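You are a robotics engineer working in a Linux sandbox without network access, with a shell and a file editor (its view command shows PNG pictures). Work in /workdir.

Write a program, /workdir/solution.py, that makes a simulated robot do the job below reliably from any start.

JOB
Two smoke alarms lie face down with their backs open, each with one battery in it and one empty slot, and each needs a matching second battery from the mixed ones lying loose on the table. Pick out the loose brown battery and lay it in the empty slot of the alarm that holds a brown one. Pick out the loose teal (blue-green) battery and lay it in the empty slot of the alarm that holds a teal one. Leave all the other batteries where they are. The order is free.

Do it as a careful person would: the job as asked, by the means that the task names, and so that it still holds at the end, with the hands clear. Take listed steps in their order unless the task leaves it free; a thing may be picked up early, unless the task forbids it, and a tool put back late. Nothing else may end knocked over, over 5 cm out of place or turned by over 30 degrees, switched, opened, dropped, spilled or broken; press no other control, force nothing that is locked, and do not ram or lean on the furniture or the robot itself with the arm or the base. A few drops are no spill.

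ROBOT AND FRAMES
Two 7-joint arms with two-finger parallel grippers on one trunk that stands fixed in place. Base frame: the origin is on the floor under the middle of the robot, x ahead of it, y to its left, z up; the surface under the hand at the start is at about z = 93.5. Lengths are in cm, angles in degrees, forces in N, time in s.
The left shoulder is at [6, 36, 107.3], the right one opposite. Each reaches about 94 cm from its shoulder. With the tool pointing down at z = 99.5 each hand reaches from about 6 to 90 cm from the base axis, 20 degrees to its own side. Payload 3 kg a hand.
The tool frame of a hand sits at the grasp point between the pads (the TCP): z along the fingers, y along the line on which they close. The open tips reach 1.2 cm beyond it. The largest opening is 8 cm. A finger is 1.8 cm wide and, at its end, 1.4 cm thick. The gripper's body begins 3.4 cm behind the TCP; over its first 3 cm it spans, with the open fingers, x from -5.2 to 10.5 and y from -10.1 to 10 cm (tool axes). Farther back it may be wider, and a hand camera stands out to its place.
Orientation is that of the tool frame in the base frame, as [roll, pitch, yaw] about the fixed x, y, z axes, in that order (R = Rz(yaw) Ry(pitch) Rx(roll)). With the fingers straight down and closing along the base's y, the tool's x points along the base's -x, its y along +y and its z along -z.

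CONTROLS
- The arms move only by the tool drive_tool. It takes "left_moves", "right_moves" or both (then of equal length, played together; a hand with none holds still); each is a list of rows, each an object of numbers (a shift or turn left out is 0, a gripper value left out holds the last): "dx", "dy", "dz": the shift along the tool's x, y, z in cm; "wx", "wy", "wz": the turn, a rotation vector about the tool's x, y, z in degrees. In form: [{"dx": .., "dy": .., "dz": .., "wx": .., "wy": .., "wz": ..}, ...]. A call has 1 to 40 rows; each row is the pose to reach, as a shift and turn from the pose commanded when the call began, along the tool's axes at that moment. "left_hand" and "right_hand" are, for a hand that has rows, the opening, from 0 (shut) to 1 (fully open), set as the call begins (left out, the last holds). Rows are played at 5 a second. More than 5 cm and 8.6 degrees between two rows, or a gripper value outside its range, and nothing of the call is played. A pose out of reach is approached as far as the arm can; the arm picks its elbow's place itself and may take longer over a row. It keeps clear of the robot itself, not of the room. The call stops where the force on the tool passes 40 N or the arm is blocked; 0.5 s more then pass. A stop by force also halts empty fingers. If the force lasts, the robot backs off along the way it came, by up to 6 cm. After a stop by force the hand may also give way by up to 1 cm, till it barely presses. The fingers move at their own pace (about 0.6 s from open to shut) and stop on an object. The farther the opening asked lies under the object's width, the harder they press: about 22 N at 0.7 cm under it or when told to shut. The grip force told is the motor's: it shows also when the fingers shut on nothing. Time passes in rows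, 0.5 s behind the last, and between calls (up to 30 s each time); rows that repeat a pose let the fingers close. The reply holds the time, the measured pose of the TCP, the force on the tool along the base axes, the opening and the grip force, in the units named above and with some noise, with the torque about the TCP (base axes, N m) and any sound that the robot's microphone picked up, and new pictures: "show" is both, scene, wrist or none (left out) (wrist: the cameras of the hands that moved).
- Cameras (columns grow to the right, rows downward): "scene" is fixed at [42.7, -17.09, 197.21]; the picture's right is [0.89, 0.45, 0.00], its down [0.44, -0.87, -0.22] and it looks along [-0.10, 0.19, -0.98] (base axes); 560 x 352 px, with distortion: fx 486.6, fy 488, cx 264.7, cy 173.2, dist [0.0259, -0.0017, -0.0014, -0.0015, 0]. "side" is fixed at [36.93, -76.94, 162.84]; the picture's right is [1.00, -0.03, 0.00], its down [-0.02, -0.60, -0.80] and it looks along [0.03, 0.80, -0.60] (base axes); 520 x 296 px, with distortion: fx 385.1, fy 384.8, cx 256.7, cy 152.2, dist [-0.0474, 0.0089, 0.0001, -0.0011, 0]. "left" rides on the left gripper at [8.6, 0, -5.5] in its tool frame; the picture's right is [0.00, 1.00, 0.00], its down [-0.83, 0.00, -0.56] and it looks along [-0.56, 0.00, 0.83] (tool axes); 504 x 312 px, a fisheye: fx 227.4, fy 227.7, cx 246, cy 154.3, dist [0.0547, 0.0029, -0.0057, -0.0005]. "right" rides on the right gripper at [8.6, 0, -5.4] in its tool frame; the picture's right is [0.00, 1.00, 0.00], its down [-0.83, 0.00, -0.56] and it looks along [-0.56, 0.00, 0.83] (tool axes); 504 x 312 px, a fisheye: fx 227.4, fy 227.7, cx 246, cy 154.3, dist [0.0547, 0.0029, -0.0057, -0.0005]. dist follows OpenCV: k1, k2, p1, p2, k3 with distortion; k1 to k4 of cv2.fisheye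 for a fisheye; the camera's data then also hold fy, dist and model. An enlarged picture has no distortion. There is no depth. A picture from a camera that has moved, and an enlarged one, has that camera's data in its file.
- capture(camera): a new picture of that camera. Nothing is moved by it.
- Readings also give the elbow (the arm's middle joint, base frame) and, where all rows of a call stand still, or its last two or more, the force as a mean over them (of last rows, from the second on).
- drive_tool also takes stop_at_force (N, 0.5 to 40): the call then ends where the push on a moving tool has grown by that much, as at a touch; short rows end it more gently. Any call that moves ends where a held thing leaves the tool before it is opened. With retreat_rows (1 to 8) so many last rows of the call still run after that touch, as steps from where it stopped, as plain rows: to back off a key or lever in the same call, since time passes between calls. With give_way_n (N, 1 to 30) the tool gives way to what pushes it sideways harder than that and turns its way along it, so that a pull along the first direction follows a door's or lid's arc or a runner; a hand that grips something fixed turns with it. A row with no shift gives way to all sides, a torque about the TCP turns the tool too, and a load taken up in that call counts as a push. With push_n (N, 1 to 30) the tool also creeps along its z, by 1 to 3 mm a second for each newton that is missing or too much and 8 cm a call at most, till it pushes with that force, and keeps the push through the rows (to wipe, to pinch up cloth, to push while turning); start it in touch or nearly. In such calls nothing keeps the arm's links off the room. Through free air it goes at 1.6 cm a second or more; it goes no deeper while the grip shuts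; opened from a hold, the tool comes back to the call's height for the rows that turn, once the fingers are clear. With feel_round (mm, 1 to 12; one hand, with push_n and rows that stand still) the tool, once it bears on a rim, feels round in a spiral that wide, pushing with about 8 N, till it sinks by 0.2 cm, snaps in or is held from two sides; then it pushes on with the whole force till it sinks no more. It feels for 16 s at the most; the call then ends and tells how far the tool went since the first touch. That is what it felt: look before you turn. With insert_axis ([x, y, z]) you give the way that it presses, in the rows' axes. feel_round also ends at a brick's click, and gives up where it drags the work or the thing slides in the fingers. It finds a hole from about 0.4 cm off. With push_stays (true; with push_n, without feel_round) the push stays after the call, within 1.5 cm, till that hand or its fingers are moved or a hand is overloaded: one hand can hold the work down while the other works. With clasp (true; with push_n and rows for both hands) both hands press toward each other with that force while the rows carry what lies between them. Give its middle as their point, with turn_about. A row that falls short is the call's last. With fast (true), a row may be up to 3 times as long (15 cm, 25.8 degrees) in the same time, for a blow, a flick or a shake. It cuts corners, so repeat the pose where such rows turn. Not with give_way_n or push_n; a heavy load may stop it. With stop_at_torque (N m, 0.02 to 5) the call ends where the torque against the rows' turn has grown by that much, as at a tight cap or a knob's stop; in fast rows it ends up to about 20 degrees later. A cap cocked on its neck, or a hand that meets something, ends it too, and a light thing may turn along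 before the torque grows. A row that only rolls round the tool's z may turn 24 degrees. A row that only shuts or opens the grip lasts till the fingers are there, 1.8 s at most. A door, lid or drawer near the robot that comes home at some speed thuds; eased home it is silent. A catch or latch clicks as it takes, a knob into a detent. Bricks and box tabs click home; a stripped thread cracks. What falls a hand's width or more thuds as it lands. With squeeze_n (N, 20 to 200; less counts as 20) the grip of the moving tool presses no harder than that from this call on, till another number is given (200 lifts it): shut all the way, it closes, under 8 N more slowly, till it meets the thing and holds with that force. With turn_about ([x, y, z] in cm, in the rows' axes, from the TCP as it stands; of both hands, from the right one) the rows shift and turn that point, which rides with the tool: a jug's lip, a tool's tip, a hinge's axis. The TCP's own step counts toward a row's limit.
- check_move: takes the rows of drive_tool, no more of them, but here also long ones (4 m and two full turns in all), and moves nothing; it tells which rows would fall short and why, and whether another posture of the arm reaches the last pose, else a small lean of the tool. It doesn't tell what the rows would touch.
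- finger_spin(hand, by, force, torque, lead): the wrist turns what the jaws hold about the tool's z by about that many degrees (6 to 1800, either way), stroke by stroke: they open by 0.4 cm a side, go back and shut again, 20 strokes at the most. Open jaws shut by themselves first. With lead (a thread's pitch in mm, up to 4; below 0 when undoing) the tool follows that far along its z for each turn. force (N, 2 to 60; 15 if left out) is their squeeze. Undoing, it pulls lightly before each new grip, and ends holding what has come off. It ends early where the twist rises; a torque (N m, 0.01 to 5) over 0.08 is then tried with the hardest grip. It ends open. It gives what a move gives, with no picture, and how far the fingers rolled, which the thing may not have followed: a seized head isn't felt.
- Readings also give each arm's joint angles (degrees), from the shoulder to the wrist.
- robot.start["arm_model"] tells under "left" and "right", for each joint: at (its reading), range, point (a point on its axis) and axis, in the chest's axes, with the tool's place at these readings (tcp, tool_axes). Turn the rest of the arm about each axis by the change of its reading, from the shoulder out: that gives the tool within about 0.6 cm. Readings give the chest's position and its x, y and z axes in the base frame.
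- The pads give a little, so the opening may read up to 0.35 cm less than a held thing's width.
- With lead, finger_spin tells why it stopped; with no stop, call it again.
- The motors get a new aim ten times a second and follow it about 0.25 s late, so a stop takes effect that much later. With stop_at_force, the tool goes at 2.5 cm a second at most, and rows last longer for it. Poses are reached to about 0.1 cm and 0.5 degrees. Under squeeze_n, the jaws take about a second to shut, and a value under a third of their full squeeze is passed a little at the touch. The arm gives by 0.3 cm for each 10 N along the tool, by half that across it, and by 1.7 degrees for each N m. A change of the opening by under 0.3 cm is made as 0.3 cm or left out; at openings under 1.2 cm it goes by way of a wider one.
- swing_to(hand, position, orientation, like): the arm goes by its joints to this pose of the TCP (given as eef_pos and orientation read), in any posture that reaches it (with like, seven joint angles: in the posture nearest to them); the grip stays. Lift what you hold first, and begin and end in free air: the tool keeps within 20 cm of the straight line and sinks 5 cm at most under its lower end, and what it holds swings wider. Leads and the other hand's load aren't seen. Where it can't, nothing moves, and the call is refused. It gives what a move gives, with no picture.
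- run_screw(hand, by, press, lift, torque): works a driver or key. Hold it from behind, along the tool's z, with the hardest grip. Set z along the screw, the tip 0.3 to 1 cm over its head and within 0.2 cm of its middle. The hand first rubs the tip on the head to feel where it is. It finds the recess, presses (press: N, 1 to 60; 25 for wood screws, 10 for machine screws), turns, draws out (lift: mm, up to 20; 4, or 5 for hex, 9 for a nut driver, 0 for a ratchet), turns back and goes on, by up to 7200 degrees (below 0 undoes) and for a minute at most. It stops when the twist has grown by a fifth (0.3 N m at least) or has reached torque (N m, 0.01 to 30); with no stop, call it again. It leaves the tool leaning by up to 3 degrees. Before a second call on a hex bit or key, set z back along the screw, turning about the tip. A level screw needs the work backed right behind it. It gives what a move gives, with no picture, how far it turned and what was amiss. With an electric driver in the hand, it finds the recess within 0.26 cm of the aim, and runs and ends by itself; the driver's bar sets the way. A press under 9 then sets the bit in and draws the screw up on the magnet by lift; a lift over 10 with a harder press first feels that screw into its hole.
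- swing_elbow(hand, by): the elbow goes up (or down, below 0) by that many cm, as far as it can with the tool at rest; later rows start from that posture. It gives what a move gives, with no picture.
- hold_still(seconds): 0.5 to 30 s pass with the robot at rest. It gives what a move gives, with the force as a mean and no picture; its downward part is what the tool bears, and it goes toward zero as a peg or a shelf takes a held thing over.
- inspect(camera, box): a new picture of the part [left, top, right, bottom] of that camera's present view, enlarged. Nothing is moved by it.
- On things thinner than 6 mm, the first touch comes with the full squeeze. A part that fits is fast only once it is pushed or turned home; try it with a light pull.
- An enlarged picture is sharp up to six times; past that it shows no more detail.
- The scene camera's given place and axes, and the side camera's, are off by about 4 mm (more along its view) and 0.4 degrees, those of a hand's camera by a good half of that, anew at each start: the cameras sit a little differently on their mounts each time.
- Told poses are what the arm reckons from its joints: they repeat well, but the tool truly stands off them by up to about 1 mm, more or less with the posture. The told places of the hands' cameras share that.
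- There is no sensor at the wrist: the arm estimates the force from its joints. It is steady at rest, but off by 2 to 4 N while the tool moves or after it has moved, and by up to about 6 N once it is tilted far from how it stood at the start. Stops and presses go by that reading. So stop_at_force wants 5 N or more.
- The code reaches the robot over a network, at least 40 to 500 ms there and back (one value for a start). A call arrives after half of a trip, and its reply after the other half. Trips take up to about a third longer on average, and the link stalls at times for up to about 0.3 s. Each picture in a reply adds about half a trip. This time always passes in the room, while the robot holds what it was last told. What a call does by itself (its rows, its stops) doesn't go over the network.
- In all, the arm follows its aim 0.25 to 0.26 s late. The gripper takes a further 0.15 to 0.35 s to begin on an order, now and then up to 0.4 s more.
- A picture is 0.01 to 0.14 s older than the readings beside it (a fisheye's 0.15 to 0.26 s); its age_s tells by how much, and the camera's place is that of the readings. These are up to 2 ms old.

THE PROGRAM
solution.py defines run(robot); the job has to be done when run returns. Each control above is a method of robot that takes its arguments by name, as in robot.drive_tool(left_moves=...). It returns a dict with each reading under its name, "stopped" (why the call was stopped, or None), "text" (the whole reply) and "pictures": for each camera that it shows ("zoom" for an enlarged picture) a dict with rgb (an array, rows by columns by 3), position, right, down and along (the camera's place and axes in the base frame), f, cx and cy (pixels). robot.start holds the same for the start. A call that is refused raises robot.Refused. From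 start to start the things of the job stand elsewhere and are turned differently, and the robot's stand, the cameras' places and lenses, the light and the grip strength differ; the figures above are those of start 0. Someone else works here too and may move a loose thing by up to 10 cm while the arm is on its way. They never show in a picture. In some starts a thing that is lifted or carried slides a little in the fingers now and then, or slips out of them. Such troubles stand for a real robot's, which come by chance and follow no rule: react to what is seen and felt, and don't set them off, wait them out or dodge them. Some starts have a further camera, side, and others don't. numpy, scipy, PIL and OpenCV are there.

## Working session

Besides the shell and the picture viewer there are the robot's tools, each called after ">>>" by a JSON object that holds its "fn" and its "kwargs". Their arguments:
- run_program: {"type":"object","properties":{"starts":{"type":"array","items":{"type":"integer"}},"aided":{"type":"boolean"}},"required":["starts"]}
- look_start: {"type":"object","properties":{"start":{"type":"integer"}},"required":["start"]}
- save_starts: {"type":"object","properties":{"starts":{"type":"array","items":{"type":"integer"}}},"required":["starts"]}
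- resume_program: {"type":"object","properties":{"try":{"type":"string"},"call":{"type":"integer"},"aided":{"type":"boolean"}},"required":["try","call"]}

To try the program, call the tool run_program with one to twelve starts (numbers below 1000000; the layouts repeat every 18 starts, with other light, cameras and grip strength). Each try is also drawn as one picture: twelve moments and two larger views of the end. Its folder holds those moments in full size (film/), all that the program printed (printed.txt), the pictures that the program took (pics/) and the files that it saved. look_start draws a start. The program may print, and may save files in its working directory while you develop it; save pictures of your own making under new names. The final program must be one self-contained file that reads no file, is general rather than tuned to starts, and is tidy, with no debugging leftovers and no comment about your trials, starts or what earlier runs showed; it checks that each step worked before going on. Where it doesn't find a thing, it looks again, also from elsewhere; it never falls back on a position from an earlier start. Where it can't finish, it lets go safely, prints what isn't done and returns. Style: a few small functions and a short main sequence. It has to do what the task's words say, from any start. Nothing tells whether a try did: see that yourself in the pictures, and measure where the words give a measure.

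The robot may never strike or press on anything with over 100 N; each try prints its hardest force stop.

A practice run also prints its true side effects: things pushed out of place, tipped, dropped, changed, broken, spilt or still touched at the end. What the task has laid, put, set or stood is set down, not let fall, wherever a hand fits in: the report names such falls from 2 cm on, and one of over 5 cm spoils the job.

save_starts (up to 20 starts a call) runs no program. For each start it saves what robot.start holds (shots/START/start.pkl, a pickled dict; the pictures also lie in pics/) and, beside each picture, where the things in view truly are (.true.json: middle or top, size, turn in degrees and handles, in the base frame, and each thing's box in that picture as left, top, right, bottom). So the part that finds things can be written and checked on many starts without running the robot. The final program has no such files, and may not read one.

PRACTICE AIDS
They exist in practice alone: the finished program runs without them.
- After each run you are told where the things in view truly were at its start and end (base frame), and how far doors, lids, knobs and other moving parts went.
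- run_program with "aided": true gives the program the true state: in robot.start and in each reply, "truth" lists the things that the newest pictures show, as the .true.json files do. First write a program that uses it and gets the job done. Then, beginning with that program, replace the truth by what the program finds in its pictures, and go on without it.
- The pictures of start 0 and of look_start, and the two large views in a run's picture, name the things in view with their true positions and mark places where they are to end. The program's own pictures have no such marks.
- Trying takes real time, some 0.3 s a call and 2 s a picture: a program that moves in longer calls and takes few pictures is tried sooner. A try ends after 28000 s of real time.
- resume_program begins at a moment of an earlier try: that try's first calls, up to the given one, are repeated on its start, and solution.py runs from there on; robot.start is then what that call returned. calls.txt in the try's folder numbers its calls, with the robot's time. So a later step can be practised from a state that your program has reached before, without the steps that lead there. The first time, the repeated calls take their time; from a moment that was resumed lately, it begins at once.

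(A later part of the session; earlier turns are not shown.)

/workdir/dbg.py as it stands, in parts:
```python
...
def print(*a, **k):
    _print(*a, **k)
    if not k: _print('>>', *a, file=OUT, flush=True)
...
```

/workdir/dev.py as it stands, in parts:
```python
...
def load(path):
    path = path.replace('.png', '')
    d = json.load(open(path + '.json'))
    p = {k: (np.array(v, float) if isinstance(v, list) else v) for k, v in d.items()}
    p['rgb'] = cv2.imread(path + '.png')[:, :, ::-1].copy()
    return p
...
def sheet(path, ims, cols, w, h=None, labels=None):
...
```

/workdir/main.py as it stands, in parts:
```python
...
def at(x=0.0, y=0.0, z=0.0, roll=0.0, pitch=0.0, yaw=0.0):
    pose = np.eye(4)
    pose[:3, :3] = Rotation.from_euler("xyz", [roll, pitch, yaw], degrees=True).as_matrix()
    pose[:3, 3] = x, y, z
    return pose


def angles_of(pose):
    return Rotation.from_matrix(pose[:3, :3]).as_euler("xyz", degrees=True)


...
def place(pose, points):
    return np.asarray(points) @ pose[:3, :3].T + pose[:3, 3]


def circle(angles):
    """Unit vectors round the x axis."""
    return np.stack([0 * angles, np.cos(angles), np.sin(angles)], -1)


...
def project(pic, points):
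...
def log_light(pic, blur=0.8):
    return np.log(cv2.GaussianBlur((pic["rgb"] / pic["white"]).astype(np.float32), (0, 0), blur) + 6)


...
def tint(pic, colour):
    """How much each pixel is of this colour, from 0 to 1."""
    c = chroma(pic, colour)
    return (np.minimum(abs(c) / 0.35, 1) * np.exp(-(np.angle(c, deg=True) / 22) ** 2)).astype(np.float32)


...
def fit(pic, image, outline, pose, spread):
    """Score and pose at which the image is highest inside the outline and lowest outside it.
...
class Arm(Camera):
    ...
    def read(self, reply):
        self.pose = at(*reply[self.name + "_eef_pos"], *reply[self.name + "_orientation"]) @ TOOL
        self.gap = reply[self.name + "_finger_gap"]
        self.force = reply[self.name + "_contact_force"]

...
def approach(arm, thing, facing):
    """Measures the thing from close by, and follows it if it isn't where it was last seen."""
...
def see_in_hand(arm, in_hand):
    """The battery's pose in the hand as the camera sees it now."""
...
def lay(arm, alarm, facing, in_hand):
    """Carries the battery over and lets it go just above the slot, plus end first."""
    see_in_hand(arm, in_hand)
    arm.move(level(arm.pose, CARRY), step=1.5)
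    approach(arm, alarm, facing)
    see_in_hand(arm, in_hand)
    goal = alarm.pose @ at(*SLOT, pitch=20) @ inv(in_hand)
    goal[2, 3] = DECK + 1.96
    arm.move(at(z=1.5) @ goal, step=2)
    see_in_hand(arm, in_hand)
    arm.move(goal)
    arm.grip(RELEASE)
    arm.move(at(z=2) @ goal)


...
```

>>> {"fn": "run_program", "kwargs": {"starts": [19,20,21,22,23,24,25,26], "aided": true}}

```text
start 19: the program ran to its end; ended at 104 s after 85 calls; force stops 0; side effects: none; picture: runs/012_start19/film.png
truly, at the start (base frame, cm): alarm four outer battery middle [39.6, 10.6, 94.2], turned 48.0 degrees; alarm four outer battery slot top [50.1, -12.1, 96.3], turned -90.0 degrees; alarm six outer battery middle [52.3, 19.7, 94.2], turned 2.0 degrees; alarm six outer battery slot top [50.1, 12.9, 96.3], turned -90.0 degrees; alarm four inner battery middle [49.9, -13.7, 97.0], turned -180.0 degrees; number four smoke alarm middle [50.0, -15.0, 95.8], turned -90.0 degrees; spent battery middle [45.0, -2.5, 94.2], turned -50.0 degrees; number six smoke alarm middle [50.0, 10.0, 95.8], turned -90.0 degrees; new battery middle [33.0, -15.0, 94.2], turned -20.0 degrees; alarm six inner battery middle [49.9, 11.3, 97.0], turned -180.0 degrees; alarm back plate middle [60.0, -33.0, 93.8], turned -90.0 degrees; load button middle [62.4, 20.4, 95.8], slid to -0.0 (shut 0.0, open 0.2); battery tester middle [65.0, 22.0, 95.4], turned -86.0 degrees; rechargeable battery middle [33.0, 10.0, 94.2], turned 30.0 degrees; alarm back plate middle [75.0, 5.0, 93.8], turned -90.0 degrees; pen middle [58.0, 47.0, 94.0], turned -78.0 degrees
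truly, at the end (base frame, cm): alarm four outer battery middle [50.3, -12.1, 97.0], turned -1.0 degrees; alarm four outer battery slot top [50.3, -12.0, 96.3], turned -91.0 degrees; alarm six outer battery middle [50.3, 12.9, 97.0], turned -1.0 degrees; alarm six outer battery slot top [50.3, 12.9, 96.3], turned -91.0 degrees; pen middle [58.0, 47.0, 94.0], turned -78.0 degrees; test record pad middle [59.0, 65.0, 93.8], turned -87.0 degrees; empty battery carton middle [65.5, 53.5, 95.0], turned -76.0 degrees; alarm back plate middle [60.0, -33.0, 93.8], turned -90.0 degrees; new battery box lid middle [73.7, -60.8, 98.7], turned -87.0 degrees; new battery middle [72.1, -56.4, 94.5], turned 3.0 degrees; new battery middle [72.5, -54.9, 94.5], turned 3.0 degrees; new battery middle [72.1, -57.9, 94.5], turned -177.0 degrees; rechargeable battery middle [74.0, 51.0, 94.2], turned -11.0 degrees; new battery box middle [73.7, -60.8, 96.1], turned -87.0 degrees; number four smoke alarm middle [50.1, -14.9, 95.8], turned -91.0 degrees; rubber stamp middle [70.0, 70.5, 97.4], turned -98.0 degrees
truly, parts that move: load button slides from 0 (shut) to 2 (open) mm: -0 at the start, -0 to -0 on the way, -0 at the end; new battery box front clip turns from 0 (shut) to 95 (open) degrees: -0 at the start, -0 to -0 on the way, -0 at the end; new battery box left clip turns from 0 (shut) to 95 (open) degrees: -0 at the start, -0 to -0 on the way, -0 at the end; alarm six outer battery slot spring slides from 0 (shut) to 4 (open) mm: -0 at the start, -0 to 2.2 on the way, 2.1 at the end; tester needle turns from 0 (shut) to 92 (open) degrees: 0 at the start, 0 to 0 on the way, 0 at the end; alarm four outer battery slot spring slides from 0 (shut) to 4 (open) mm: -0 at the start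, -0 to 2.2 on the way, 2.2 at the end; alarm four inner battery slot spring slides from 0 (shut) to 4 (open) mm: 2 at the start, 2 to 2.2 on the way, 2 at the end; alarm six inner battery slot spring slides from 0 (shut) to 4 (open) mm: 2.1 at the start, 2.1 to 2.2 on the way, 2.1 at the end
The brown battery is in its slot.
The teal battery is in its slot.

start 20: the program ran to its end; ended at 122 s after 84 calls; force stops 0; side effects: none; picture: runs/012_start20/film.png
truly, at the start (base frame, cm): alarm four outer battery middle [40.2, -34.6, 94.2], turned -96.0 degrees; alarm four outer battery slot top [55.1, -17.1, 96.3], turned -90.0 degrees; alarm six outer battery middle [35.7, -7.5, 94.2], turned -56.0 degrees; alarm six outer battery slot top [55.1, 7.9, 96.3], turned -90.0 degrees; alarm six inner battery middle [54.9, 6.3, 97.0], turned -180.0 degrees; number six smoke alarm middle [55.0, 5.0, 95.8], turned -90.0 degrees; spent battery middle [50.0, -7.5, 94.2], turned -50.0 degrees; load button middle [67.4, 15.4, 95.8], slid to -0.0 (shut 0.0, open 0.2); alarm four inner battery middle [54.9, -18.7, 97.0], turned -180.0 degrees; alarm back plate middle [65.0, -38.0, 93.8], turned -90.0 degrees; rechargeable battery middle [38.0, 5.0, 94.2], turned 30.0 degrees; battery tester middle [70.0, 17.0, 95.4], turned -86.0 degrees; number four smoke alarm middle [55.0, -20.0, 95.8], turned -90.0 degrees; alarm back plate middle [80.0, 0.0, 93.8], turned -90.0 degrees; new battery middle [38.0, -20.0, 94.2], turned -20.0 degrees; new battery box left clip middle [78.3, -57.1, 97.9], turned to -0.0 degrees (shut 0.0, open 95.0)
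truly, at the end (base frame, cm): alarm four outer battery middle [55.3, -17.1, 97.0], turned -1.0 degrees; alarm four outer battery slot top [55.3, -17.1, 96.3], turned -92.0 degrees; alarm six outer battery middle [55.2, 8.0, 97.0], turned -1.0 degrees; alarm six outer battery slot top [55.2, 8.1, 96.3], turned -91.0 degrees; pen middle [63.0, 42.0, 94.0], turned -78.0 degrees; test record pad middle [64.0, 60.0, 93.8], turned -87.0 degrees; alarm back plate middle [65.0, -38.0, 93.8], turned -90.0 degrees; new battery middle [38.0, -20.0, 94.2], turned -20.0 degrees; empty battery carton middle [70.5, 48.5, 95.0], turned -76.0 degrees; number four smoke alarm middle [55.0, -20.0, 95.8], turned -92.0 degrees; alarm four inner battery middle [54.9, -18.6, 97.0], turned 178.0 degrees; alarm four inner battery slot spring middle [57.8, -18.7, 96.9], slid to 0.2 (shut 0.0, open 0.4); new battery box front clip middle [73.1, -66.0, 97.9], turned to -0.0 degrees (shut 0.0, open 95.0)
truly, parts that move: load button slides from 0 (shut) to 2 (open) mm: -0 at the start, -0 to -0 on the way, -0 at the end; new battery box left clip turns from 0 (shut) to 95 (open) degrees: -0 at the start, -0 to -0 on the way, -0 at the end; new battery box front clip turns from 0 (shut) to 95 (open) degrees: -0 at the start, -0 to -0 on the way, -0 at the end; alarm four outer battery slot spring slides from 0 (shut) to 4 (open) mm: -0 at the start, -0 to 2.2 on the way, 2.2 at the end; alarm four inner battery slot spring slides from 0 (shut) to 4 (open) mm: 2 at the start, 2 to 2.2 on the way, 2 at the end; alarm six test button slides from 0 (shut) to 1 (open) mm: -0 at the start, -0 to -0 on the way, -0 at the end; alarm six outer battery slot spring slides from 0 (shut) to 4 (open)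 mm: -0 at the start, -0 to 2.2 on the way, 2.1 at the end; alarm six inner battery slot spring slides from 0 (shut) to 4 (open) mm: 2.1 at the start, 2.1 to 2.2 on the way, 2.1 at the end
The brown battery is in its slot.
The teal battery is in its slot.

start 21: the program ran to its end; ended at 112 s after 86 calls; force stops 0; side effects: none; picture: runs/012_start21/film.png
truly, at the start (base frame, cm): alarm four outer battery middle [54.7, -19.6, 94.2], turned 156.0 degrees; alarm four outer battery slot top [45.1, -17.1, 96.3], turned -90.0 degrees; alarm six outer battery middle [37.3, -0.7, 94.2], turned 85.0 degrees; alarm six outer battery slot top [45.1, 7.9, 96.3], turned -90.0 degrees; alarm back plate middle [55.0, -38.0, 93.8], turned -90.0 degrees; load button middle [57.4, 15.4, 95.8], slid to -0.0 (shut 0.0, open 0.2); alarm six inner battery middle [44.9, 6.3, 97.0], turned -180.0 degrees; number six smoke alarm middle [45.0, 5.0, 95.8], turned -90.0 degrees; alarm six outer battery slot spring middle [42.5, 7.9, 96.9], slid to -0.0 (shut 0.0, open 0.4); battery tester middle [60.0, 17.0, 95.4], turned -86.0 degrees; number five smoke alarm middle [72.0, -41.5, 96.0], turned -78.0 degrees; number four smoke alarm middle [45.0, -20.0, 95.8], turned -90.0 degrees; new battery box left clip middle [68.4, -57.1, 97.9], turned to -0.0 degrees (shut 0.0, open 95.0); alarm four inner battery middle [44.9, -18.7, 97.0], turned -180.0 degrees; alarm four outer battery slot spring middle [42.5, -17.1, 96.9], slid to -0.0 (shut 0.0, open 0.4); alarm back plate middle [70.0, 0.0, 93.8], turned -90.0 degrees
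truly, at the end (base frame, cm): alarm four outer battery middle [45.3, -17.0, 97.0], turned -1.0 degrees; alarm four outer battery slot top [45.3, -17.0, 96.3], turned -91.0 degrees; alarm six outer battery middle [45.2, 8.0, 97.0], turned -1.0 degrees; alarm six outer battery slot top [45.2, 8.0, 96.3], turned -91.0 degrees; pen middle [53.0, 42.0, 94.0], turned -78.0 degrees; test record pad middle [54.0, 60.0, 93.8], turned -87.0 degrees; alarm back plate middle [55.0, -38.0, 93.8], turned -90.0 degrees; empty battery carton middle [60.5, 48.5, 95.0], turned -76.0 degrees; new battery box front clip middle [63.1, -66.0, 97.9], turned to -0.0 degrees (shut 0.0, open 95.0); rubber stamp middle [65.0, 65.5, 97.4], turned -98.0 degrees; number four smoke alarm middle [45.1, -19.9, 95.8], turned -91.0 degrees; new battery box lid middle [68.7, -65.7, 98.7], turned -87.0 degrees; new battery middle [67.5, -59.9, 94.5], turned 3.0 degrees; new battery middle [67.1, -61.4, 94.5], turned 3.0 degrees; rechargeable battery middle [69.0, 46.0, 94.2], turned -11.0 degrees; alarm four inner battery middle [45.0, -18.5, 97.0], turned 179.0 degrees
truly, parts that move: load button slides from 0 (shut) to 2 (open) mm: -0 at the start, -0 to -0 on the way, -0 at the end; alarm six outer battery slot spring slides from 0 (shut) to 4 (open) mm: -0 at the start, -0 to 2.1 on the way, 2.1 at the end; new battery box left clip turns from 0 (shut) to 95 (open) degrees: -0 at the start, -0 to -0 on the way, -0 at the end; alarm four outer battery slot spring slides from 0 (shut) to 4 (open) mm: -0 at the start, -0 to 2.2 on the way, 2.2 at the end; new battery box front clip turns from 0 (shut) to 95 (open) degrees: -0 at the start, -0 to -0 on the way, -0 at the end; alarm four inner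 battery slot spring slides from 0 (shut) to 4 (open) mm: 2 at the start, 2 to 2.2 on the way, 2 at the end; alarm six inner battery slot spring slides from 0 (shut) to 4 (open) mm: 2.1 at the start, 2.1 to 2.2 on the way, 2.1 at the end
The brown battery is in its slot.
The teal battery is in its slot.

start 22: the program ran to its end; ended at 124 s after 84 calls; force stops 0; side effects: none; picture: runs/012_start22/film.png
truly, at the start (base frame, cm): alarm four outer battery middle [56.3, -6.5, 94.2], turned -15.0 degrees; alarm four outer battery slot top [50.1, -17.1, 96.3], turned -90.0 degrees; alarm six outer battery middle [36.4, -25.2, 94.2], turned 157.0 degrees; alarm six outer battery slot top [50.1, 7.9, 96.3], turned -90.0 degrees; load button middle [62.4, 15.4, 95.8], slid to -0.0 (shut 0.0, open 0.2); battery tester middle [65.0, 17.0, 95.4], turned -86.0 degrees; alarm back plate middle [60.0, -38.0, 93.8], turned -90.0 degrees; alarm six inner battery middle [49.9, 6.3, 97.0], turned -180.0 degrees; number six smoke alarm middle [50.0, 5.0, 95.8], turned -90.0 degrees; alarm back plate middle [75.0, 0.0, 93.8], turned -90.0 degrees; alarm six outer battery slot spring middle [47.5, 7.9, 96.9], slid to -0.0 (shut 0.0, open 0.4); new battery box left clip middle [73.4, -57.1, 97.9], turned to -0.0 degrees (shut 0.0, open 95.0); number four smoke alarm middle [50.0, -20.0, 95.8], turned -90.0 degrees; alarm four inner battery middle [49.9, -18.7, 97.0], turned -180.0 degrees; number five smoke alarm middle [77.0, -41.5, 96.0], turned -78.0 degrees; new battery box front clip middle [68.1, -66.0, 97.9], turned to -0.0 degrees (shut 0.0, open 95.0)
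truly, at the end (base frame, cm): alarm four outer battery middle [50.2, -17.0, 97.0], turned -1.0 degrees; alarm four outer battery slot top [50.2, -17.0, 96.3], turned -91.0 degrees; alarm six outer battery middle [50.4, 8.1, 97.0], turned -2.0 degrees; alarm six outer battery slot top [50.3, 8.0, 96.3], turned -91.0 degrees; pen middle [58.0, 42.0, 94.0], turned -78.0 degrees; test record pad middle [59.0, 60.0, 93.8], turned -87.0 degrees; alarm back plate middle [60.0, -38.0, 93.8], turned -90.0 degrees; empty battery carton middle [65.5, 48.5, 95.0], turned -76.0 degrees; new battery box front clip middle [68.1, -66.0, 97.9], turned to -0.0 degrees (shut 0.0, open 95.0); number four smoke alarm middle [50.0, -19.9, 95.8], turned -91.0 degrees; alarm four inner battery middle [49.9, -18.6, 97.0], turned 179.0 degrees; new battery middle [33.0, -20.0, 94.2], turned -20.0 degrees; new battery box left clip middle [73.4, -57.1, 97.9], turned to -0.0 degrees (shut 0.0, open 95.0); alarm four outer battery slot spring middle [47.4, -17.0, 96.9], slid to 0.22 (shut 0.0, open 0.4); rubber stamp middle [70.0, 65.5, 97.4], turned -98.0 degrees; ink pad middle [59.4, 76.5, 94.0], turned -88.0 degrees
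truly, parts that move: load button slides from 0 (shut) to 2 (open) mm: -0 at the start, -0 to -0 on the way, -0 at the end; alarm six outer battery slot spring slides from 0 (shut) to 4 (open) mm: -0 at the start, -0 to 2.2 on the way, 2.1 at the end; new battery box left clip turns from 0 (shut) to 95 (open) degrees: -0 at the start, -0 to -0 on the way, -0 at the end; new battery box front clip turns from 0 (shut) to 95 (open) degrees: -0 at the start, -0 to -0 on the way, -0 at the end; alarm four outer battery slot spring slides from 0 (shut) to 4 (open) mm: -0 at the start, -0 to 2.2 on the way, 2.2 at the end; alarm four inner battery slot spring slides from 0 (shut) to 4 (open) mm: 2 at the start, 2 to 2.2 on the way, 2 at the end; alarm six inner battery slot spring slides from 0 (shut) to 4 (open) mm: 2.1 at the start, 2.1 to 2.2 on the way, 2.1 at the end
The brown battery is in its slot.
The teal battery is in its slot.

start 23: the program ran to its end; ended at 134 s after 87 calls; force stops 0; side effects: none; picture: runs/012_start23/film.png
truly, at the start (base frame, cm): alarm four outer battery middle [56.2, -2.9, 94.2], turned -129.0 degrees; alarm four outer battery slot top [45.1, -12.1, 96.3], turned -90.0 degrees; alarm six outer battery middle [30.3, -19.4, 94.2], turned 174.0 degrees; alarm six outer battery slot top [45.1, 12.9, 96.3], turned -90.0 degrees; alarm six inner battery middle [44.9, 11.3, 97.0], turned -180.0 degrees; number six smoke alarm middle [45.0, 10.0, 95.8], turned -90.0 degrees; alarm back plate middle [55.0, -33.0, 93.8], turned -90.0 degrees; load button middle [57.4, 20.4, 95.8], slid to -0.0 (shut 0.0, open 0.2); spent battery middle [40.0, -2.5, 94.2], turned -50.0 degrees; number four smoke alarm middle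 [45.0, -15.0, 95.8], turned -90.0 degrees; alarm four inner battery middle [44.9, -13.7, 97.0], turned -180.0 degrees; battery tester middle [60.0, 22.0, 95.4], turned -86.0 degrees; rechargeable battery middle [28.0, 10.0, 94.2], turned 30.0 degrees; number five smoke alarm middle [72.0, -36.5, 96.0], turned -78.0 degrees; new battery box left clip middle [68.4, -52.1, 97.9], turned to -0.0 degrees (shut 0.0, open 95.0); alarm back plate middle [70.0, 5.0, 93.8], turned -90.0 degrees
truly, at the end (base frame, cm): alarm four outer battery middle [45.3, -12.1, 97.0], turned -2.0 degrees; alarm four outer battery slot top [45.3, -12.0, 96.3], turned -91.0 degrees; alarm six outer battery middle [45.3, 12.8, 97.0], turned 0.0 degrees; alarm six outer battery slot top [45.3, 12.9, 96.3], turned -89.0 degrees; pen middle [53.0, 47.0, 94.0], turned -78.0 degrees; empty battery carton middle [60.5, 53.5, 95.0], turned -76.0 degrees; test record pad middle [54.0, 65.0, 93.8], turned -87.0 degrees; new battery box front clip middle [63.1, -61.0, 97.9], turned to -0.0 degrees (shut 0.0, open 95.0); alarm back plate middle [55.0, -33.0, 93.8], turned -90.0 degrees; new battery box lid middle [68.7, -60.7, 98.7], turned -87.0 degrees; new battery middle [67.1, -56.4, 94.5], turned 3.0 degrees; new battery middle [67.5, -54.9, 94.5], turned 3.0 degrees; new battery middle [67.1, -57.9, 94.5], turned -177.0 degrees; new battery middle [67.2, -59.3, 94.5], turned 3.0 degrees; rechargeable battery middle [69.0, 51.0, 94.2], turned -11.0 degrees; new battery box middle [68.7, -60.7, 96.1], turned -87.0 degrees
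truly, parts that move: load button slides from 0 (shut) to 2 (open) mm: -0 at the start, -0 to -0 on the way, -0 at the end; new battery box left clip turns from 0 (shut) to 95 (open) degrees: -0 at the start, -0 to -0 on the way, -0 at the end; new battery box front clip turns from 0 (shut) to 95 (open) degrees: -0 at the start, -0 to -0 on the way, -0 at the end; alarm six outer battery slot spring slides from 0 (shut) to 4 (open) mm: -0 at the start, -0 to 2.2 on the way, 2.1 at the end; alarm four outer battery slot spring slides from 0 (shut) to 4 (open) mm: -0 at the start, -0 to 2.2 on the way, 2.2 at the end; alarm four inner battery slot spring slides from 0 (shut) to 4 (open) mm: 2 at the start, 2 to 2.2 on the way, 2 at the end; alarm six inner battery slot spring slides from 0 (shut) to 4 (open) mm: 2.1 at the start, 2.1 to 2.2 on the way, 2.1 at the end
The brown battery is in its slot.
The teal battery is in its slot.

start 24: the program ran to its end; ended at 146 s after 89 calls; force stops 0; side effects: none; picture: runs/012_start24/film.png
truly, at the start (base frame, cm): alarm four outer battery middle [43.5, 4.3, 94.2], turned -153.0 degrees; alarm four outer battery slot top [55.1, -7.1, 96.3], turned -90.0 degrees; alarm six outer battery middle [51.5, 24.4, 94.2], turned 128.0 degrees; alarm six outer battery slot top [55.1, 17.9, 96.3], turned -90.0 degrees; alarm four inner battery middle [54.9, -8.7, 97.0], turned -180.0 degrees; number four smoke alarm middle [55.0, -10.0, 95.8], turned -90.0 degrees; spent battery middle [50.0, 2.5, 94.2], turned -50.0 degrees; alarm six inner battery middle [54.9, 16.3, 97.0], turned -180.0 degrees; new battery middle [38.0, -10.0, 94.2], turned -20.0 degrees; number six smoke alarm middle [55.0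, 15.0, 95.8], turned -90.0 degrees; rechargeable battery middle [38.0, 15.0, 94.2], turned 30.0 degrees; load button middle [67.4, 25.4, 95.8], slid to -0.0 (shut 0.0, open 0.2); alarm back plate middle [65.0, -28.0, 93.8], turned -90.0 degrees; battery tester middle [70.0, 27.0, 95.4], turned -86.0 degrees; pen middle [63.0, 52.0, 94.0], turned -78.0 degrees; alarm back plate middle [80.0, 10.0, 93.8], turned -90.0 degrees
truly, at the end (base frame, cm): alarm four outer battery middle [55.3, -6.9, 97.0], turned 1.0 degrees; alarm four outer battery slot top [55.3, -6.9, 96.3], turned -91.0 degrees; alarm six outer battery middle [55.1, 17.9, 97.0], turned 0.0 degrees; alarm six outer battery slot top [55.1, 17.9, 96.3], turned -90.0 degrees; pen middle [63.0, 52.0, 94.0], turned -78.0 degrees; new battery box front clip middle [73.1, -56.0, 97.9], turned to -0.0 degrees (shut 0.0, open 95.0); empty battery carton middle [70.5, 58.5, 95.0], turned -76.0 degrees; alarm six outer battery slot spring middle [52.3, 17.9, 96.9], slid to 0.21 (shut 0.0, open 0.4); alarm back plate middle [65.0, -28.0, 93.8], turned -90.0 degrees; alarm six inner battery middle [54.9, 16.3, 97.0], turned -180.0 degrees; rechargeable battery middle [38.0, 15.0, 94.2], turned 30.0 degrees
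truly, parts that move: load button slides from 0 (shut) to 2 (open) mm: -0 at the start, -0 to -0 on the way, -0 at the end; new battery box front clip turns from 0 (shut) to 95 (open) degrees: -0 at the start, -0 to -0 on the way, -0 at the end; alarm four outer battery slot spring slides from 0 (shut) to 4 (open) mm: -0 at the start, -0 to 2.3 on the way, 2.3 at the end; alarm four inner battery slot spring slides from 0 (shut) to 4 (open) mm: 2 at the start, 2 to 2.2 on the way, 2 at the end; alarm six outer battery slot spring slides from 0 (shut) to 4 (open) mm: -0 at the start, -0 to 2.1 on the way, 2.1 at the end; alarm six inner battery slot spring slides from 0 (shut) to 4 (open) mm: 2.1 at the start, 2.1 to 2.2 on the way, 2.1 at the end; tester needle turns from 0 (shut) to 92 (open) degrees: 0 at the start, 0 to 0 on the way, 0 at the end
The brown battery is in its slot.
The teal battery is in its slot.

start 25: the program ran to its end; ended at 107 s after 83 calls; force stops 0; side effects: none; picture: runs/012_start25/film.png
truly, at the start (base frame, cm): alarm four outer battery middle [36.8, -31.3, 94.2], turned -23.0 degrees; alarm four outer battery slot top [50.1, -17.1, 96.3], turned -90.0 degrees; alarm six outer battery middle [51.5, -9.1, 94.2], turned -51.0 degrees; alarm six outer battery slot top [50.1, 7.9, 96.3], turned -90.0 degrees; alarm back plate middle [60.0, -38.0, 93.8], turned -90.0 degrees; alarm six inner battery middle [49.9, 6.3, 97.0], turned -180.0 degrees; number six smoke alarm middle [50.0, 5.0, 95.8], turned -90.0 degrees; new battery box left clip middle [73.4, -57.1, 97.9], turned to -0.0 degrees (shut 0.0, open 95.0); number five smoke alarm middle [77.0, -41.5, 96.0], turned -78.0 degrees; number four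 smoke alarm middle [50.0, -20.0, 95.8], turned -90.0 degrees; alarm four inner battery middle [49.9, -18.7, 97.0], turned -180.0 degrees; load button middle [62.4, 15.4, 95.8], slid to -0.0 (shut 0.0, open 0.2); new battery box front clip middle [68.1, -66.0, 97.9], turned to -0.0 degrees (shut 0.0, open 95.0); new battery middle [72.5, -59.9, 94.5], turned 3.0 degrees; rechargeable battery middle [33.0, 5.0, 94.2], turned 30.0 degrees; new battery box lid middle [73.7, -65.7, 98.7], turned -87.0 degrees
truly, at the end (base frame, cm): alarm four outer battery middle [50.2, -17.2, 97.0], turned -1.0 degrees; alarm four outer battery slot top [50.2, -17.1, 96.3], turned -91.0 degrees; alarm six outer battery middle [50.3, 8.0, 97.0], turned -1.0 degrees; alarm six outer battery slot top [50.3, 8.1, 96.3], turned -91.0 degrees; pen middle [58.0, 42.0, 94.0], turned -78.0 degrees; test record pad middle [59.0, 60.0, 93.8], turned -87.0 degrees; alarm back plate middle [60.0, -38.0, 93.8], turned -90.0 degrees; empty battery carton middle [65.5, 48.5, 95.0], turned -76.0 degrees; new battery box front clip middle [68.1, -66.0, 97.9], turned to -0.0 degrees (shut 0.0, open 95.0); number four smoke alarm middle [50.0, -20.0, 95.8], turned -91.0 degrees; alarm four inner battery middle [49.9, -18.7, 97.0], turned 179.0 degrees; new battery middle [33.0, -20.0, 94.2], turned -20.0 degrees; new battery box left clip middle [73.4, -57.1, 97.9], turned to -0.0 degrees (shut 0.0, open 95.0); rubber stamp middle [70.0, 65.5, 97.4], turned -98.0 degrees; ink pad middle [59.4, 76.5, 94.0], turned -88.0 degrees; new battery middle [72.5, -59.9, 94.5], turned 3.0 degrees
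truly, parts that move: new battery box left clip turns from 0 (shut) to 95 (open) degrees: -0 at the start, -0 to -0 on the way, -0 at the end; load button slides from 0 (shut) to 2 (open) mm: -0 at the start, -0 to -0 on the way, -0 at the end; new battery box front clip turns from 0 (shut) to 95 (open) degrees: -0 at the start, -0 to -0 on the way, -0 at the end; alarm four outer battery slot spring slides from 0 (shut) to 4 (open) mm: -0 at the start, -0 to 2.2 on the way, 2.2 at the end; alarm four inner battery slot spring slides from 0 (shut) to 4 (open) mm: 2 at the start, 2 to 2.2 on the way, 2 at the end; alarm six inner battery slot spring slides from 0 (shut) to 4 (open) mm: 2.1 at the start, 2.1 to 2.2 on the way, 2.1 at the end; alarm six outer battery slot spring slides from 0 (shut) to 4 (open) mm: -0 at the start, -0 to 2.2 on the way, 2.1 at the end
The brown battery is in its slot.
The teal battery is in its slot.

start 26: the program ran to its end; ended at 132 s after 86 calls; force stops 1, the hardest at 40 N; side effects: none; picture: runs/012_start26/film.png
truly, at the start (base frame, cm): alarm four outer battery middle [45.4, -25.5, 94.2], turned 149.0 degrees; alarm four outer battery slot top [45.1, -12.1, 96.3], turned -90.0 degrees; alarm six outer battery middle [26.9, 25.4, 94.2], turned 9.0 degrees; alarm six outer battery slot top [45.1, 12.9, 96.3], turned -90.0 degrees; load button middle [57.4, 20.4, 95.8], slid to -0.0 (shut 0.0, open 0.2); alarm six outer battery slot spring middle [42.5, 12.9, 96.9], slid to -0.0 (shut 0.0, open 0.4); alarm six inner battery middle [44.9, 11.3, 97.0], turned -180.0 degrees; alarm four inner battery middle [44.9, -13.7, 97.0], turned -180.0 degrees; number four smoke alarm middle [45.0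, -15.0, 95.8], turned -90.0 degrees; alarm four outer battery slot spring middle [42.5, -12.1, 96.9], slid to -0.0 (shut 0.0, open 0.4); battery tester middle [60.0, 22.0, 95.4], turned -86.0 degrees; number six smoke alarm middle [45.0, 10.0, 95.8], turned -90.0 degrees; alarm back plate middle [55.0, -33.0, 93.8], turned -90.0 degrees; spent battery middle [40.0, -2.5, 94.2], turned -50.0 degrees; pen middle [53.0, 47.0, 94.0], turned -78.0 degrees; rechargeable battery middle [28.0, 10.0, 94.2], turned 30.0 degrees
truly, at the end (base frame, cm): alarm four outer battery middle [45.3, -12.2, 97.0], turned 0.0 degrees; alarm four outer battery slot top [45.3, -12.1, 96.3], turned -91.0 degrees; alarm six outer battery middle [45.2, 13.1, 97.0], turned -1.0 degrees; alarm six outer battery slot top [45.2, 13.0, 96.3], turned -91.0 degrees; pen middle [53.0, 47.0, 94.0], turned -78.0 degrees; empty battery carton middle [60.5, 53.5, 95.0], turned -76.0 degrees; test record pad middle [54.0, 65.0, 93.8], turned -87.0 degrees; new battery box front clip middle [63.1, -61.0, 97.9], turned to -0.0 degrees (shut 0.0, open 95.0); alarm back plate middle [55.0, -33.0, 93.8], turned -90.0 degrees; new battery box left clip middle [68.3, -52.1, 97.9], turned to -0.0 degrees (shut 0.0, open 95.0); new battery box lid middle [68.7, -60.8, 98.7], turned -87.0 degrees; new battery middle [67.1, -56.4, 94.5], turned 3.0 degrees; new battery middle [67.5, -54.9, 94.5], turned 3.0 degrees; new battery middle [67.1, -57.9, 94.5], turned -177.0 degrees; new battery middle [67.2, -59.4, 94.5], turned 3.0 degrees; rechargeable battery middle [69.0, 51.0, 94.2], turned -11.0 degrees
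truly, parts that move: load button slides from 0 (shut) to 2 (open) mm: -0 at the start, -0 to -0 on the way, -0 at the end; alarm six outer battery slot spring slides from 0 (shut) to 4 (open) mm: -0 at the start, -0 to 2.2 on the way, 2.1 at the end; alarm four outer battery slot spring slides from 0 (shut) to 4 (open) mm: -0 at the start, -0 to 2.2 on the way, 2.2 at the end; new battery box front clip turns from 0 (shut) to 95 (open) degrees: -0 at the start, -0 to -0 on the way, -0 at the end; new battery box left clip turns from 0 (shut) to 95 (open) degrees: -0 at the start, -0 to -0 on the way, -0 at the end; alarm four inner battery slot spring slides from 0 (shut) to 4 (open) mm: 2 at the start, 2 to 2.2 on the way, 2 at the end; alarm six inner battery slot spring slides from 0 (shut) to 4 (open) mm: 2.1 at the start, 2.1 to 2.2 on the way, 2.1 at the end
The brown battery is in its slot.
The teal battery is in its slot.
```

```bash
cd /workdir; for s in 19 20 21 22 23 24 25 26; do echo == $s; grep -E 'pressed|  !|cal ' runs/012_start$s/log.txt | cut -c1-150; done; grep -h 'in hand' runs/012_*/log.txt | sed 's/array//; s/   in hand//' | awk 'NR%3==0'; tail -22 runs/012_start26/log.txt | cut -c1-140
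```

```text
== 19
   cal 0.99 [-8.42  0.00  5.17]
   pressed z 98.94 [-1.7, -1.9, 17.6]
   cal 0.98 [-8.48  0.23  5.69]
   pressed z 98.93 [-3.2, 0.7, 17.6]
== 20
   cal 0.99 [-8.31 -0.05  5.18]
   pressed z 98.96 [-1.2, 0.7, 16.3]
   cal 0.95 [-8.43  0.16  5.25]
   pressed z 98.98 [-2.2, 1.6, 17.5]
== 21
   cal 0.86 [-8.85 -0.10  5.19]
   pressed z 99.01 [-3.2, -2.3, 22.4]
   cal 1.00 [-8.47  0.14  5.43]
   pressed z 98.96 [-1.3, 1.2, 17.0]
== 22
   cal 0.99 [-8.30  0.05  5.18]
   pressed z 98.98 [-4.5, -2.6, 22.5]
   pressed z 99.01 [-1.9, -4.1, 14.6]
== 23
   cal 0.99 [-8.54 -0.04  5.39]
   pressed z 98.91 [-2.8, -2.6, 16.0]
   cal 0.69 [-8.66  0.14  5.47]
   cal 0.98 [-8.51  0.13  5.44]
   pressed z 98.95 [1.7, 2.1, 18.5]
== 24
   cal 0.65 [-8.54  0.18  5.55]
   cal 1.00 [-8.54  0.20  5.46]
   pressed z 98.96 [-5.1, -2.5, 18.1]
   cal 0.61 [-8.17 -0.09  5.33]
   cal 0.99 [-8.15 -0.07  5.22]
   pressed z 98.99 [-4.7, 2.5, 20.0]
== 25
   cal 0.99 [-8.49  0.23  5.36]
   pressed z 98.97 [-4.1, -0.7, 18.0]
   pressed z 98.98 [-4.9, 0.1, 19.7]
== 26
   cal 0.99 [-8.58  0.22  5.32]
   ! 35 ['press', 'drive'] stopped in row 19 (right hand): the force on the tool passed its limit at 40 N (the readings are from after the stop); the 
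   pressed z 99.00 [-3.0, -1.2, 4.1]
   pressed z 98.99 [-4.1, -1.8, 17.7]
 gap 1.27 [ 0.91  0.00 -0.87] seen 0.40 [ 1.01 -0.03 -0.87] true (([ 1.00, -0.03, -1.06]), 25)
 gap 1.27 [ 0.97  0.00 -0.79] seen 0.94 [ 0.86  0.00 -0.79] true (([ 0.87, -0.05, -0.85]), 22)
 gap 1.29 [ 0.89  0.00 -0.94] seen 0.50 [ 0.90 -0.02 -0.94] true (([ 0.92, -0.01, -1.09]), 23)
 gap 1.29 [ 0.92  0.00 -0.88] seen 0.48 [ 0.97 -0.02 -0.88] true (([ 0.93, -0.00, -1.12]), 25)
 gap 1.32 [ 0.90  0.00 -0.90] seen 0.53 [ 1.02 -0.01 -0.90] true (([ 0.88,  0.01, -0.91]), 21)
 gap 1.32 [-0.87  0.00 -0.81] seen 0.61 [-0.87  0.02 -0.81] true (([-0.86, -0.01, -0.78]), 20)
 gap 1.32 [ 0.92  0.00 -0.87] seen 0.57 [ 0.96 -0.03 -0.87] true (([ 0.93, -0.06, -0.83]), 20)
 gap 1.32 [ 0.91  0.00 -0.89] seen 0.47 [ 0.99 -0.02 -0.89] true (([ 0.93, -0.01, -0.99]), 23)
 gap 1.31 [-0.90  0.00 -0.88] seen 0.68 [-0.94  0.03 -0.88] true (([-0.89,  0.02, -0.89]), 20)
 gap 1.31 [ 0.91  0.00 -0.89] seen 0.96 [ 0.83  0.00 -0.89] true (([ 0.99, -0.06, -0.95]), 20)
 gap 1.3 [ 0.89  0.00 -0.87] seen 0.73 [ 0.94 -0.04 -0.87] true (([ 0.78, -0.01, -0.87]), 20)
 gap 1.3 [-0.90  0.00 -0.91] seen 0.52 [-0.88 -0.00 -0.91] true (([-1.06, -0.04, -0.95]), 20)
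 gap 1.31 [ 0.96  0.00 -0.81] seen 0.56 [ 0.98 -0.04 -0.81] true (([ 1.02, -0.03, -0.96]), 23)
 gap 1.31 [ 0.89  0.00 -0.89] seen 0.77 [ 0.89 -0.03 -0.89] true (([ 0.87,  0.05, -0.92]), 21)
 gap 1.27 [ 0.90  0.00 -0.89] seen 0.45 [ 0.95 -0.03 -0.89] true (([ 0.92, -0.01, -1.10]), 24)
 gap 1.27 [ 0.92  0.00 -0.88] seen 0.66 [ 1.00 -0.03 -0.88] true (([ 0.97,  0.04, -0.90]), 22)
   state laid [0.24 0.63 0.25] ([45.1, -12.2, 97.5], 12)
33 t47 right alarm with a brown battery [ 44.91 -14.90  97.83] yaw -0 fit 0.84 err [-0.09  0.10  0.03] -0.5
   ! 35 ['press', 'drive'] stopped in row 19 (right hand): the force on the tool passed its limit at 40 N (the readings are from after the s
   pressed z 99.00 [-3.0, -1.2, 4.1]
   state seated [0.56 0.31 0.24] ([45.3, -12.2, 97.0], 13)
40 t59 right alarm with a brown battery [ 45.07 -14.98  97.81] yaw -1 fit 0.89 err [-0.03  0.02  0.01] -0.2
>> The brown battery is in its slot.
   state empty [0.00 0.00 0.00] ([26.9, 25.4, 94.2], 0)
47 t68 scene alarm with a teal battery [45.04 10.34 97.79] yaw 0 fit 0.91 err [ 0.04  0.34 -0.01] 0.1
49 t68 scene loose teal battery [26.92 25.70 94.21] yaw 9 fit 0.50 err [0.06 0.29 0.01] 0.4
54 t79 right loose teal battery [26.90 25.44 94.21] yaw 9 fit 0.70 err [0.01 0.04 0.01] -0.4
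   in hand gap 1.27 [ 0.92  0.00 -0.88] seen 0.74 [ 1.01 -0.02 -0.88] true (array([ 0.92,  0.02, -0.90]), 2)
   state empty [ 0.00 -0.00 -0.00] ([50.0, 11.9, 100.1], 2)
64 t97 right alarm with a teal battery [45.00  9.99 97.74] yaw 0 fit 0.81 err [ 0.00 -0.01 -0.06] 0.4
   in hand gap 1.27 [ 0.92  0.00 -0.88] seen 0.46 [ 1.28 -0.02 -0.88] true (array([ 0.94, -0.02, -0.94]), 2)
   in hand gap 1.27 [ 0.92  0.00 -0.88] seen 0.66 [ 1.00 -0.03 -0.88] true (array([ 0.97,  0.04, -0.90]), 22)
   state laid [0.35 0.67 0.39] ([45.1, 12.9, 97.5], 12)
73 t107 right alarm with a teal battery [44.94 10.14 97.85] yaw -0 fit 0.83 err [-0.06  0.14  0.05] -0.4
   pressed z 98.99 [-4.1, -1.8, 17.7]
   state seated [0.54 0.40 0.30] ([45.2, 13.1, 97.0], 3)
81 t121 right alarm with a teal battery [45.04 10.20 97.80] yaw -1 fit 0.90 err [0.04 0.10 0.00] 0.2
>> The teal battery is in its slot.
```

```bash
cd /workdir && cat > lg.py <<'E'
import pickle, glob, numpy as np
from main import *
np.set_printoptions(suppress=True, linewidth=220, precision=2, floatmode='fixed', sign=' ')
NUM = {'brown': 'four', 'teal': 'six'}
def logs(*pats):
    for pat in pats:
        for d in sorted(glob.glob(f'runs/{pat}*'), key=lambda s: (s.split('_')[0], int(s.split('start')[1]))):
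            try: L, C = pickle.load(open(d + '/log.pkl', 'rb'))
            except FileNotFoundError: continue
            for e in L:
                e['start'] = int(d.split('start')[1]); e['run'] = d
                e['bat'] = e['truth'].get(f"alarm {NUM[e['colour']]} outer battery")
                yield e
E
python - <<'E'
from lg import *
H=[e for e in logs('012') if 'in_hand' in e]
for i in range(0,len(H),3):
    print(H[i]['start'],H[i]['colour'],H[i]['gap'],*[(place(inv(e['hand']),e['bat']['centre'])[[0,2]], e['bat']['tilt']) for e in H[i:i+3]])
E
```

```text
19 brown 1.27 (array([ 1.00, -0.88]), 1) (array([ 1.01, -1.00]), 4) (array([ 1.00, -1.06]), 25)
19 teal 1.3 (array([ 0.88, -0.82]), 1) (array([ 0.89, -0.86]), 1) (array([ 0.87, -0.85]), 22)
20 brown 1.29 (array([ 0.85, -0.94]), 1) (array([ 0.83, -1.08]), 3) (array([ 0.92, -1.09]), 23)
20 teal 1.3 (array([ 0.98, -0.90]), 1) (array([ 0.89, -1.07]), 5) (array([ 0.93, -1.12]), 25)
21 brown 1.32 (array([ 0.89, -0.91]), 1) (array([ 0.76, -0.84]), 1) (array([ 0.88, -0.91]), 21)
21 teal 1.32 (array([-0.85, -0.83]), 1) (array([-0.87, -0.80]), 1) (array([-0.86, -0.78]), 20)
22 brown 1.32 (array([ 0.90, -0.89]), 0) (array([ 0.95, -0.91]), 1) (array([ 0.93, -0.83]), 20)
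22 teal 1.32 (array([ 0.96, -0.91]), 1) (array([ 0.90, -0.97]), 3) (array([ 0.93, -0.99]), 23)
23 brown 1.31 (array([-0.88, -0.88]), 1) (array([-0.90, -0.90]), 1) (array([-0.89, -0.89]), 20)
23 teal 1.31 (array([ 1.04, -0.91]), 0) (array([ 1.06, -0.96]), 0) (array([ 0.99, -0.95]), 20)
24 brown 1.31 (array([ 0.82, -0.89]), 1) (array([ 0.83, -0.89]), 1) (array([ 0.78, -0.87]), 20)
24 teal 1.3 (array([-1.06, -0.92]), 0) (array([-1.01, -0.88]), 0) (array([-1.06, -0.95]), 20)
25 brown 1.31 (array([ 0.98, -0.81]), 1) (array([ 0.91, -0.92]), 3) (array([ 1.02, -0.96]), 23)
25 teal 1.31 (array([ 0.89, -0.90]), 1) (array([ 0.83, -0.88]), 1) (array([ 0.87, -0.92]), 21)
26 brown 1.27 (array([ 0.91, -0.90]), 2) (array([ 0.95, -1.16]), 4) (array([ 0.92, -1.10]), 24)
26 teal 1.27 (array([ 0.92, -0.90]), 2) (array([ 0.94, -0.94]), 2) (array([ 0.97, -0.90]), 22)
```

```bash
cd /workdir && cat > t11.py <<'E'
from lg import *
import sys
H=[e for e in logs('012') if 'in_hand' in e and e['in_hand'][0,3]>0]
def true_in_hand(e):
    b=e['bat']; return place(inv(e['hand']),b['centre']), b['tilt']-abs(angles_of(e['hand'])[1])
for RD,X,w1,w2,sp in [(0.6,2.5,2.5,0,[0.4,0.05,0.2,0,5,0]),(0.58,2.5,0,3,[0.4,0.05,0.2,0,5,0]),(0.6,2.5,0,3,[0.4,0.05,0.2,0,5,0]),(0.6,2.5,1.5,2,[0.4,0.05,0.2,0,5,0]),(0.62,2.5,1.5,2,[0.4,0.05,0.2,0,5,0])]:
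    def outline(eye):
        ring = circle(np.radians(np.arange(0, 360, 10)))
        return RD*ring, -ring
    R=[]
    for e in H:
        pic=e['pic']; img=(-w1*log_light(pic).min(2)+w2*tint(pic,e['colour'])).astype(np.float32)
        sc,p=fit(pic,img,outline,e['hand']@e['in_hand']@at(-X),sp)
        p=inv(e['hand'])@p@at(X); t,pitch=true_in_hand(e)
        R.append([sc,*(p[:3,3]-t),angles_of(p)[1]-pitch])
    R=np.array(R); print(RD,w1,w2,'min score %.2f'%R[:,0].min(),'mean',R.mean(0),'std',R.std(0),'max',abs(R-R.mean(0)).max(0))
E
python t11.py
```

```text
0.6 2.5 0 min score 0.41 mean [ 0.69  0.02 -0.01  0.09 -0.59] std [ 0.17  0.25  0.04  0.34  8.81] max [  0.29   0.76   0.10   1.05  27.67]
0.58 0 3 min score 0.41 mean [ 0.52  0.09 -0.01  0.39 -7.77] std [ 0.04  0.18  0.04  0.22  4.57] max [  0.11   0.48   0.10   0.55  12.49]
0.6 0 3 min score 0.45 mean [ 0.55  0.19 -0.01  0.25 -6.90] std [ 0.04  0.15  0.04  0.17  3.72] max [ 0.10  0.43  0.10  0.46  9.71]
0.6 1.5 2 min score 0.46 mean [ 0.69  0.06 -0.01  0.04 -0.53] std [ 0.14  0.21  0.05  0.19  4.88] max [  0.24   0.55   0.11   0.45  15.39]
0.62 1.5 2 min score 0.43 mean [ 0.70  0.17 -0.02 -0.02 -1.60] std [ 0.13  0.21  0.04  0.15  3.61] max [ 0.26  0.50  0.11  0.45  8.10]
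```

```bash
cd /workdir && cat > t12.py <<'E'
from lg import *
from dev import sheet
H=[e for e in logs('012') if 'in_hand' in e and e['in_hand'][0,3]>0]
ims=[]
for e in H[:18]:
    pic=e['pic']; P=e['hand']@e['in_hand']@at(-2.5)
    c=project(pic,P[:3,3]).astype(int); im=pic['rgb'].astype(float)
    im=cv2.copyMakeBorder(im,200,200,200,200,0)[c[1]+90:c[1]+330,c[0]+80:c[0]+320]
    ims.append(im*170/np.percentile(im,95))
sheet('v/ends.png',ims,6,240,240,[f"{e['start']}" for e in H])
print(H[0]['pic']['rgb'].shape)
E
python t12.py
```

```text
(504, 504, 3)
```

View /workdir/v/ends.png

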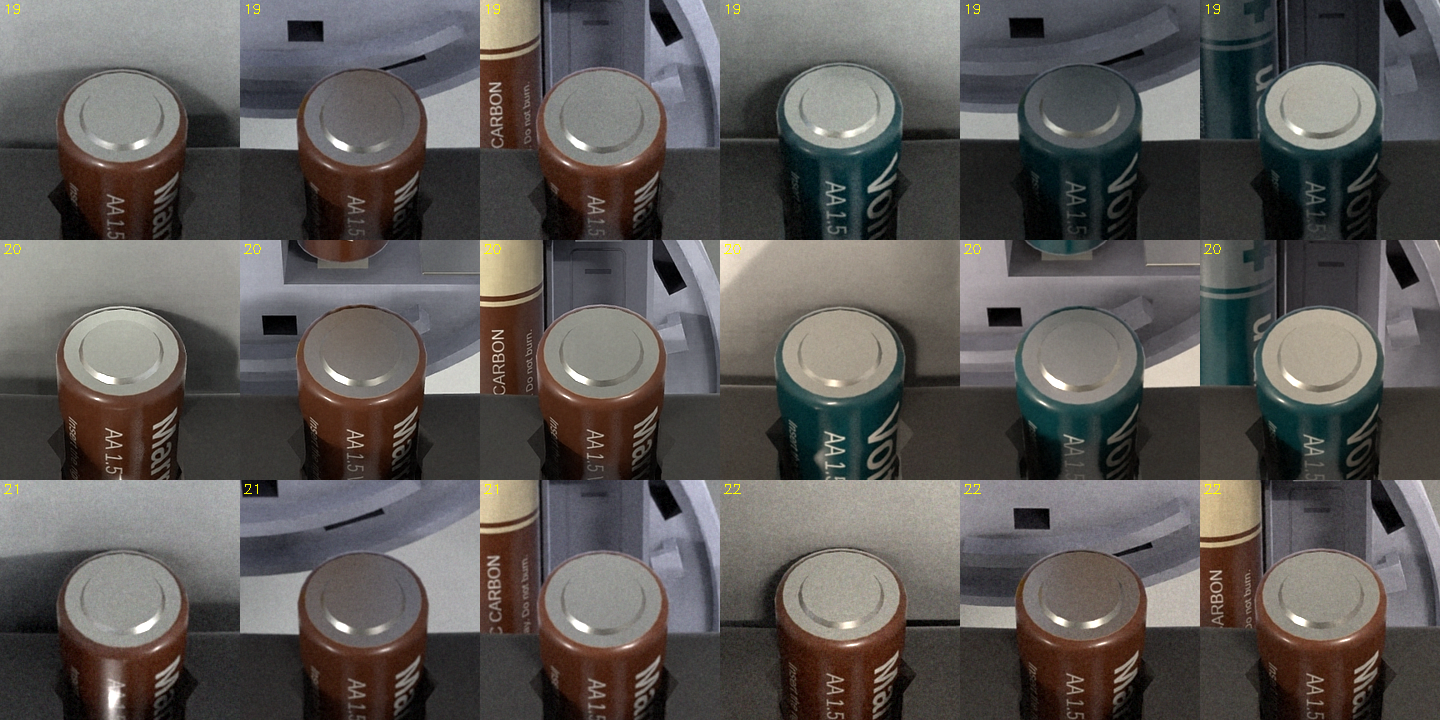

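```bash
cd /workdir && python - <<'E'
s=open('main.py').read()
s=s.replace('''    approach(arm, alarm, facing)
    see_in_hand(arm, in_hand)
''','''    approach(arm, alarm, facing)
''')
open('main.py','w').write(s)
E
cat main.py dbg.py > solution.py; python -c "import solution"
```

```text
(no output)
```

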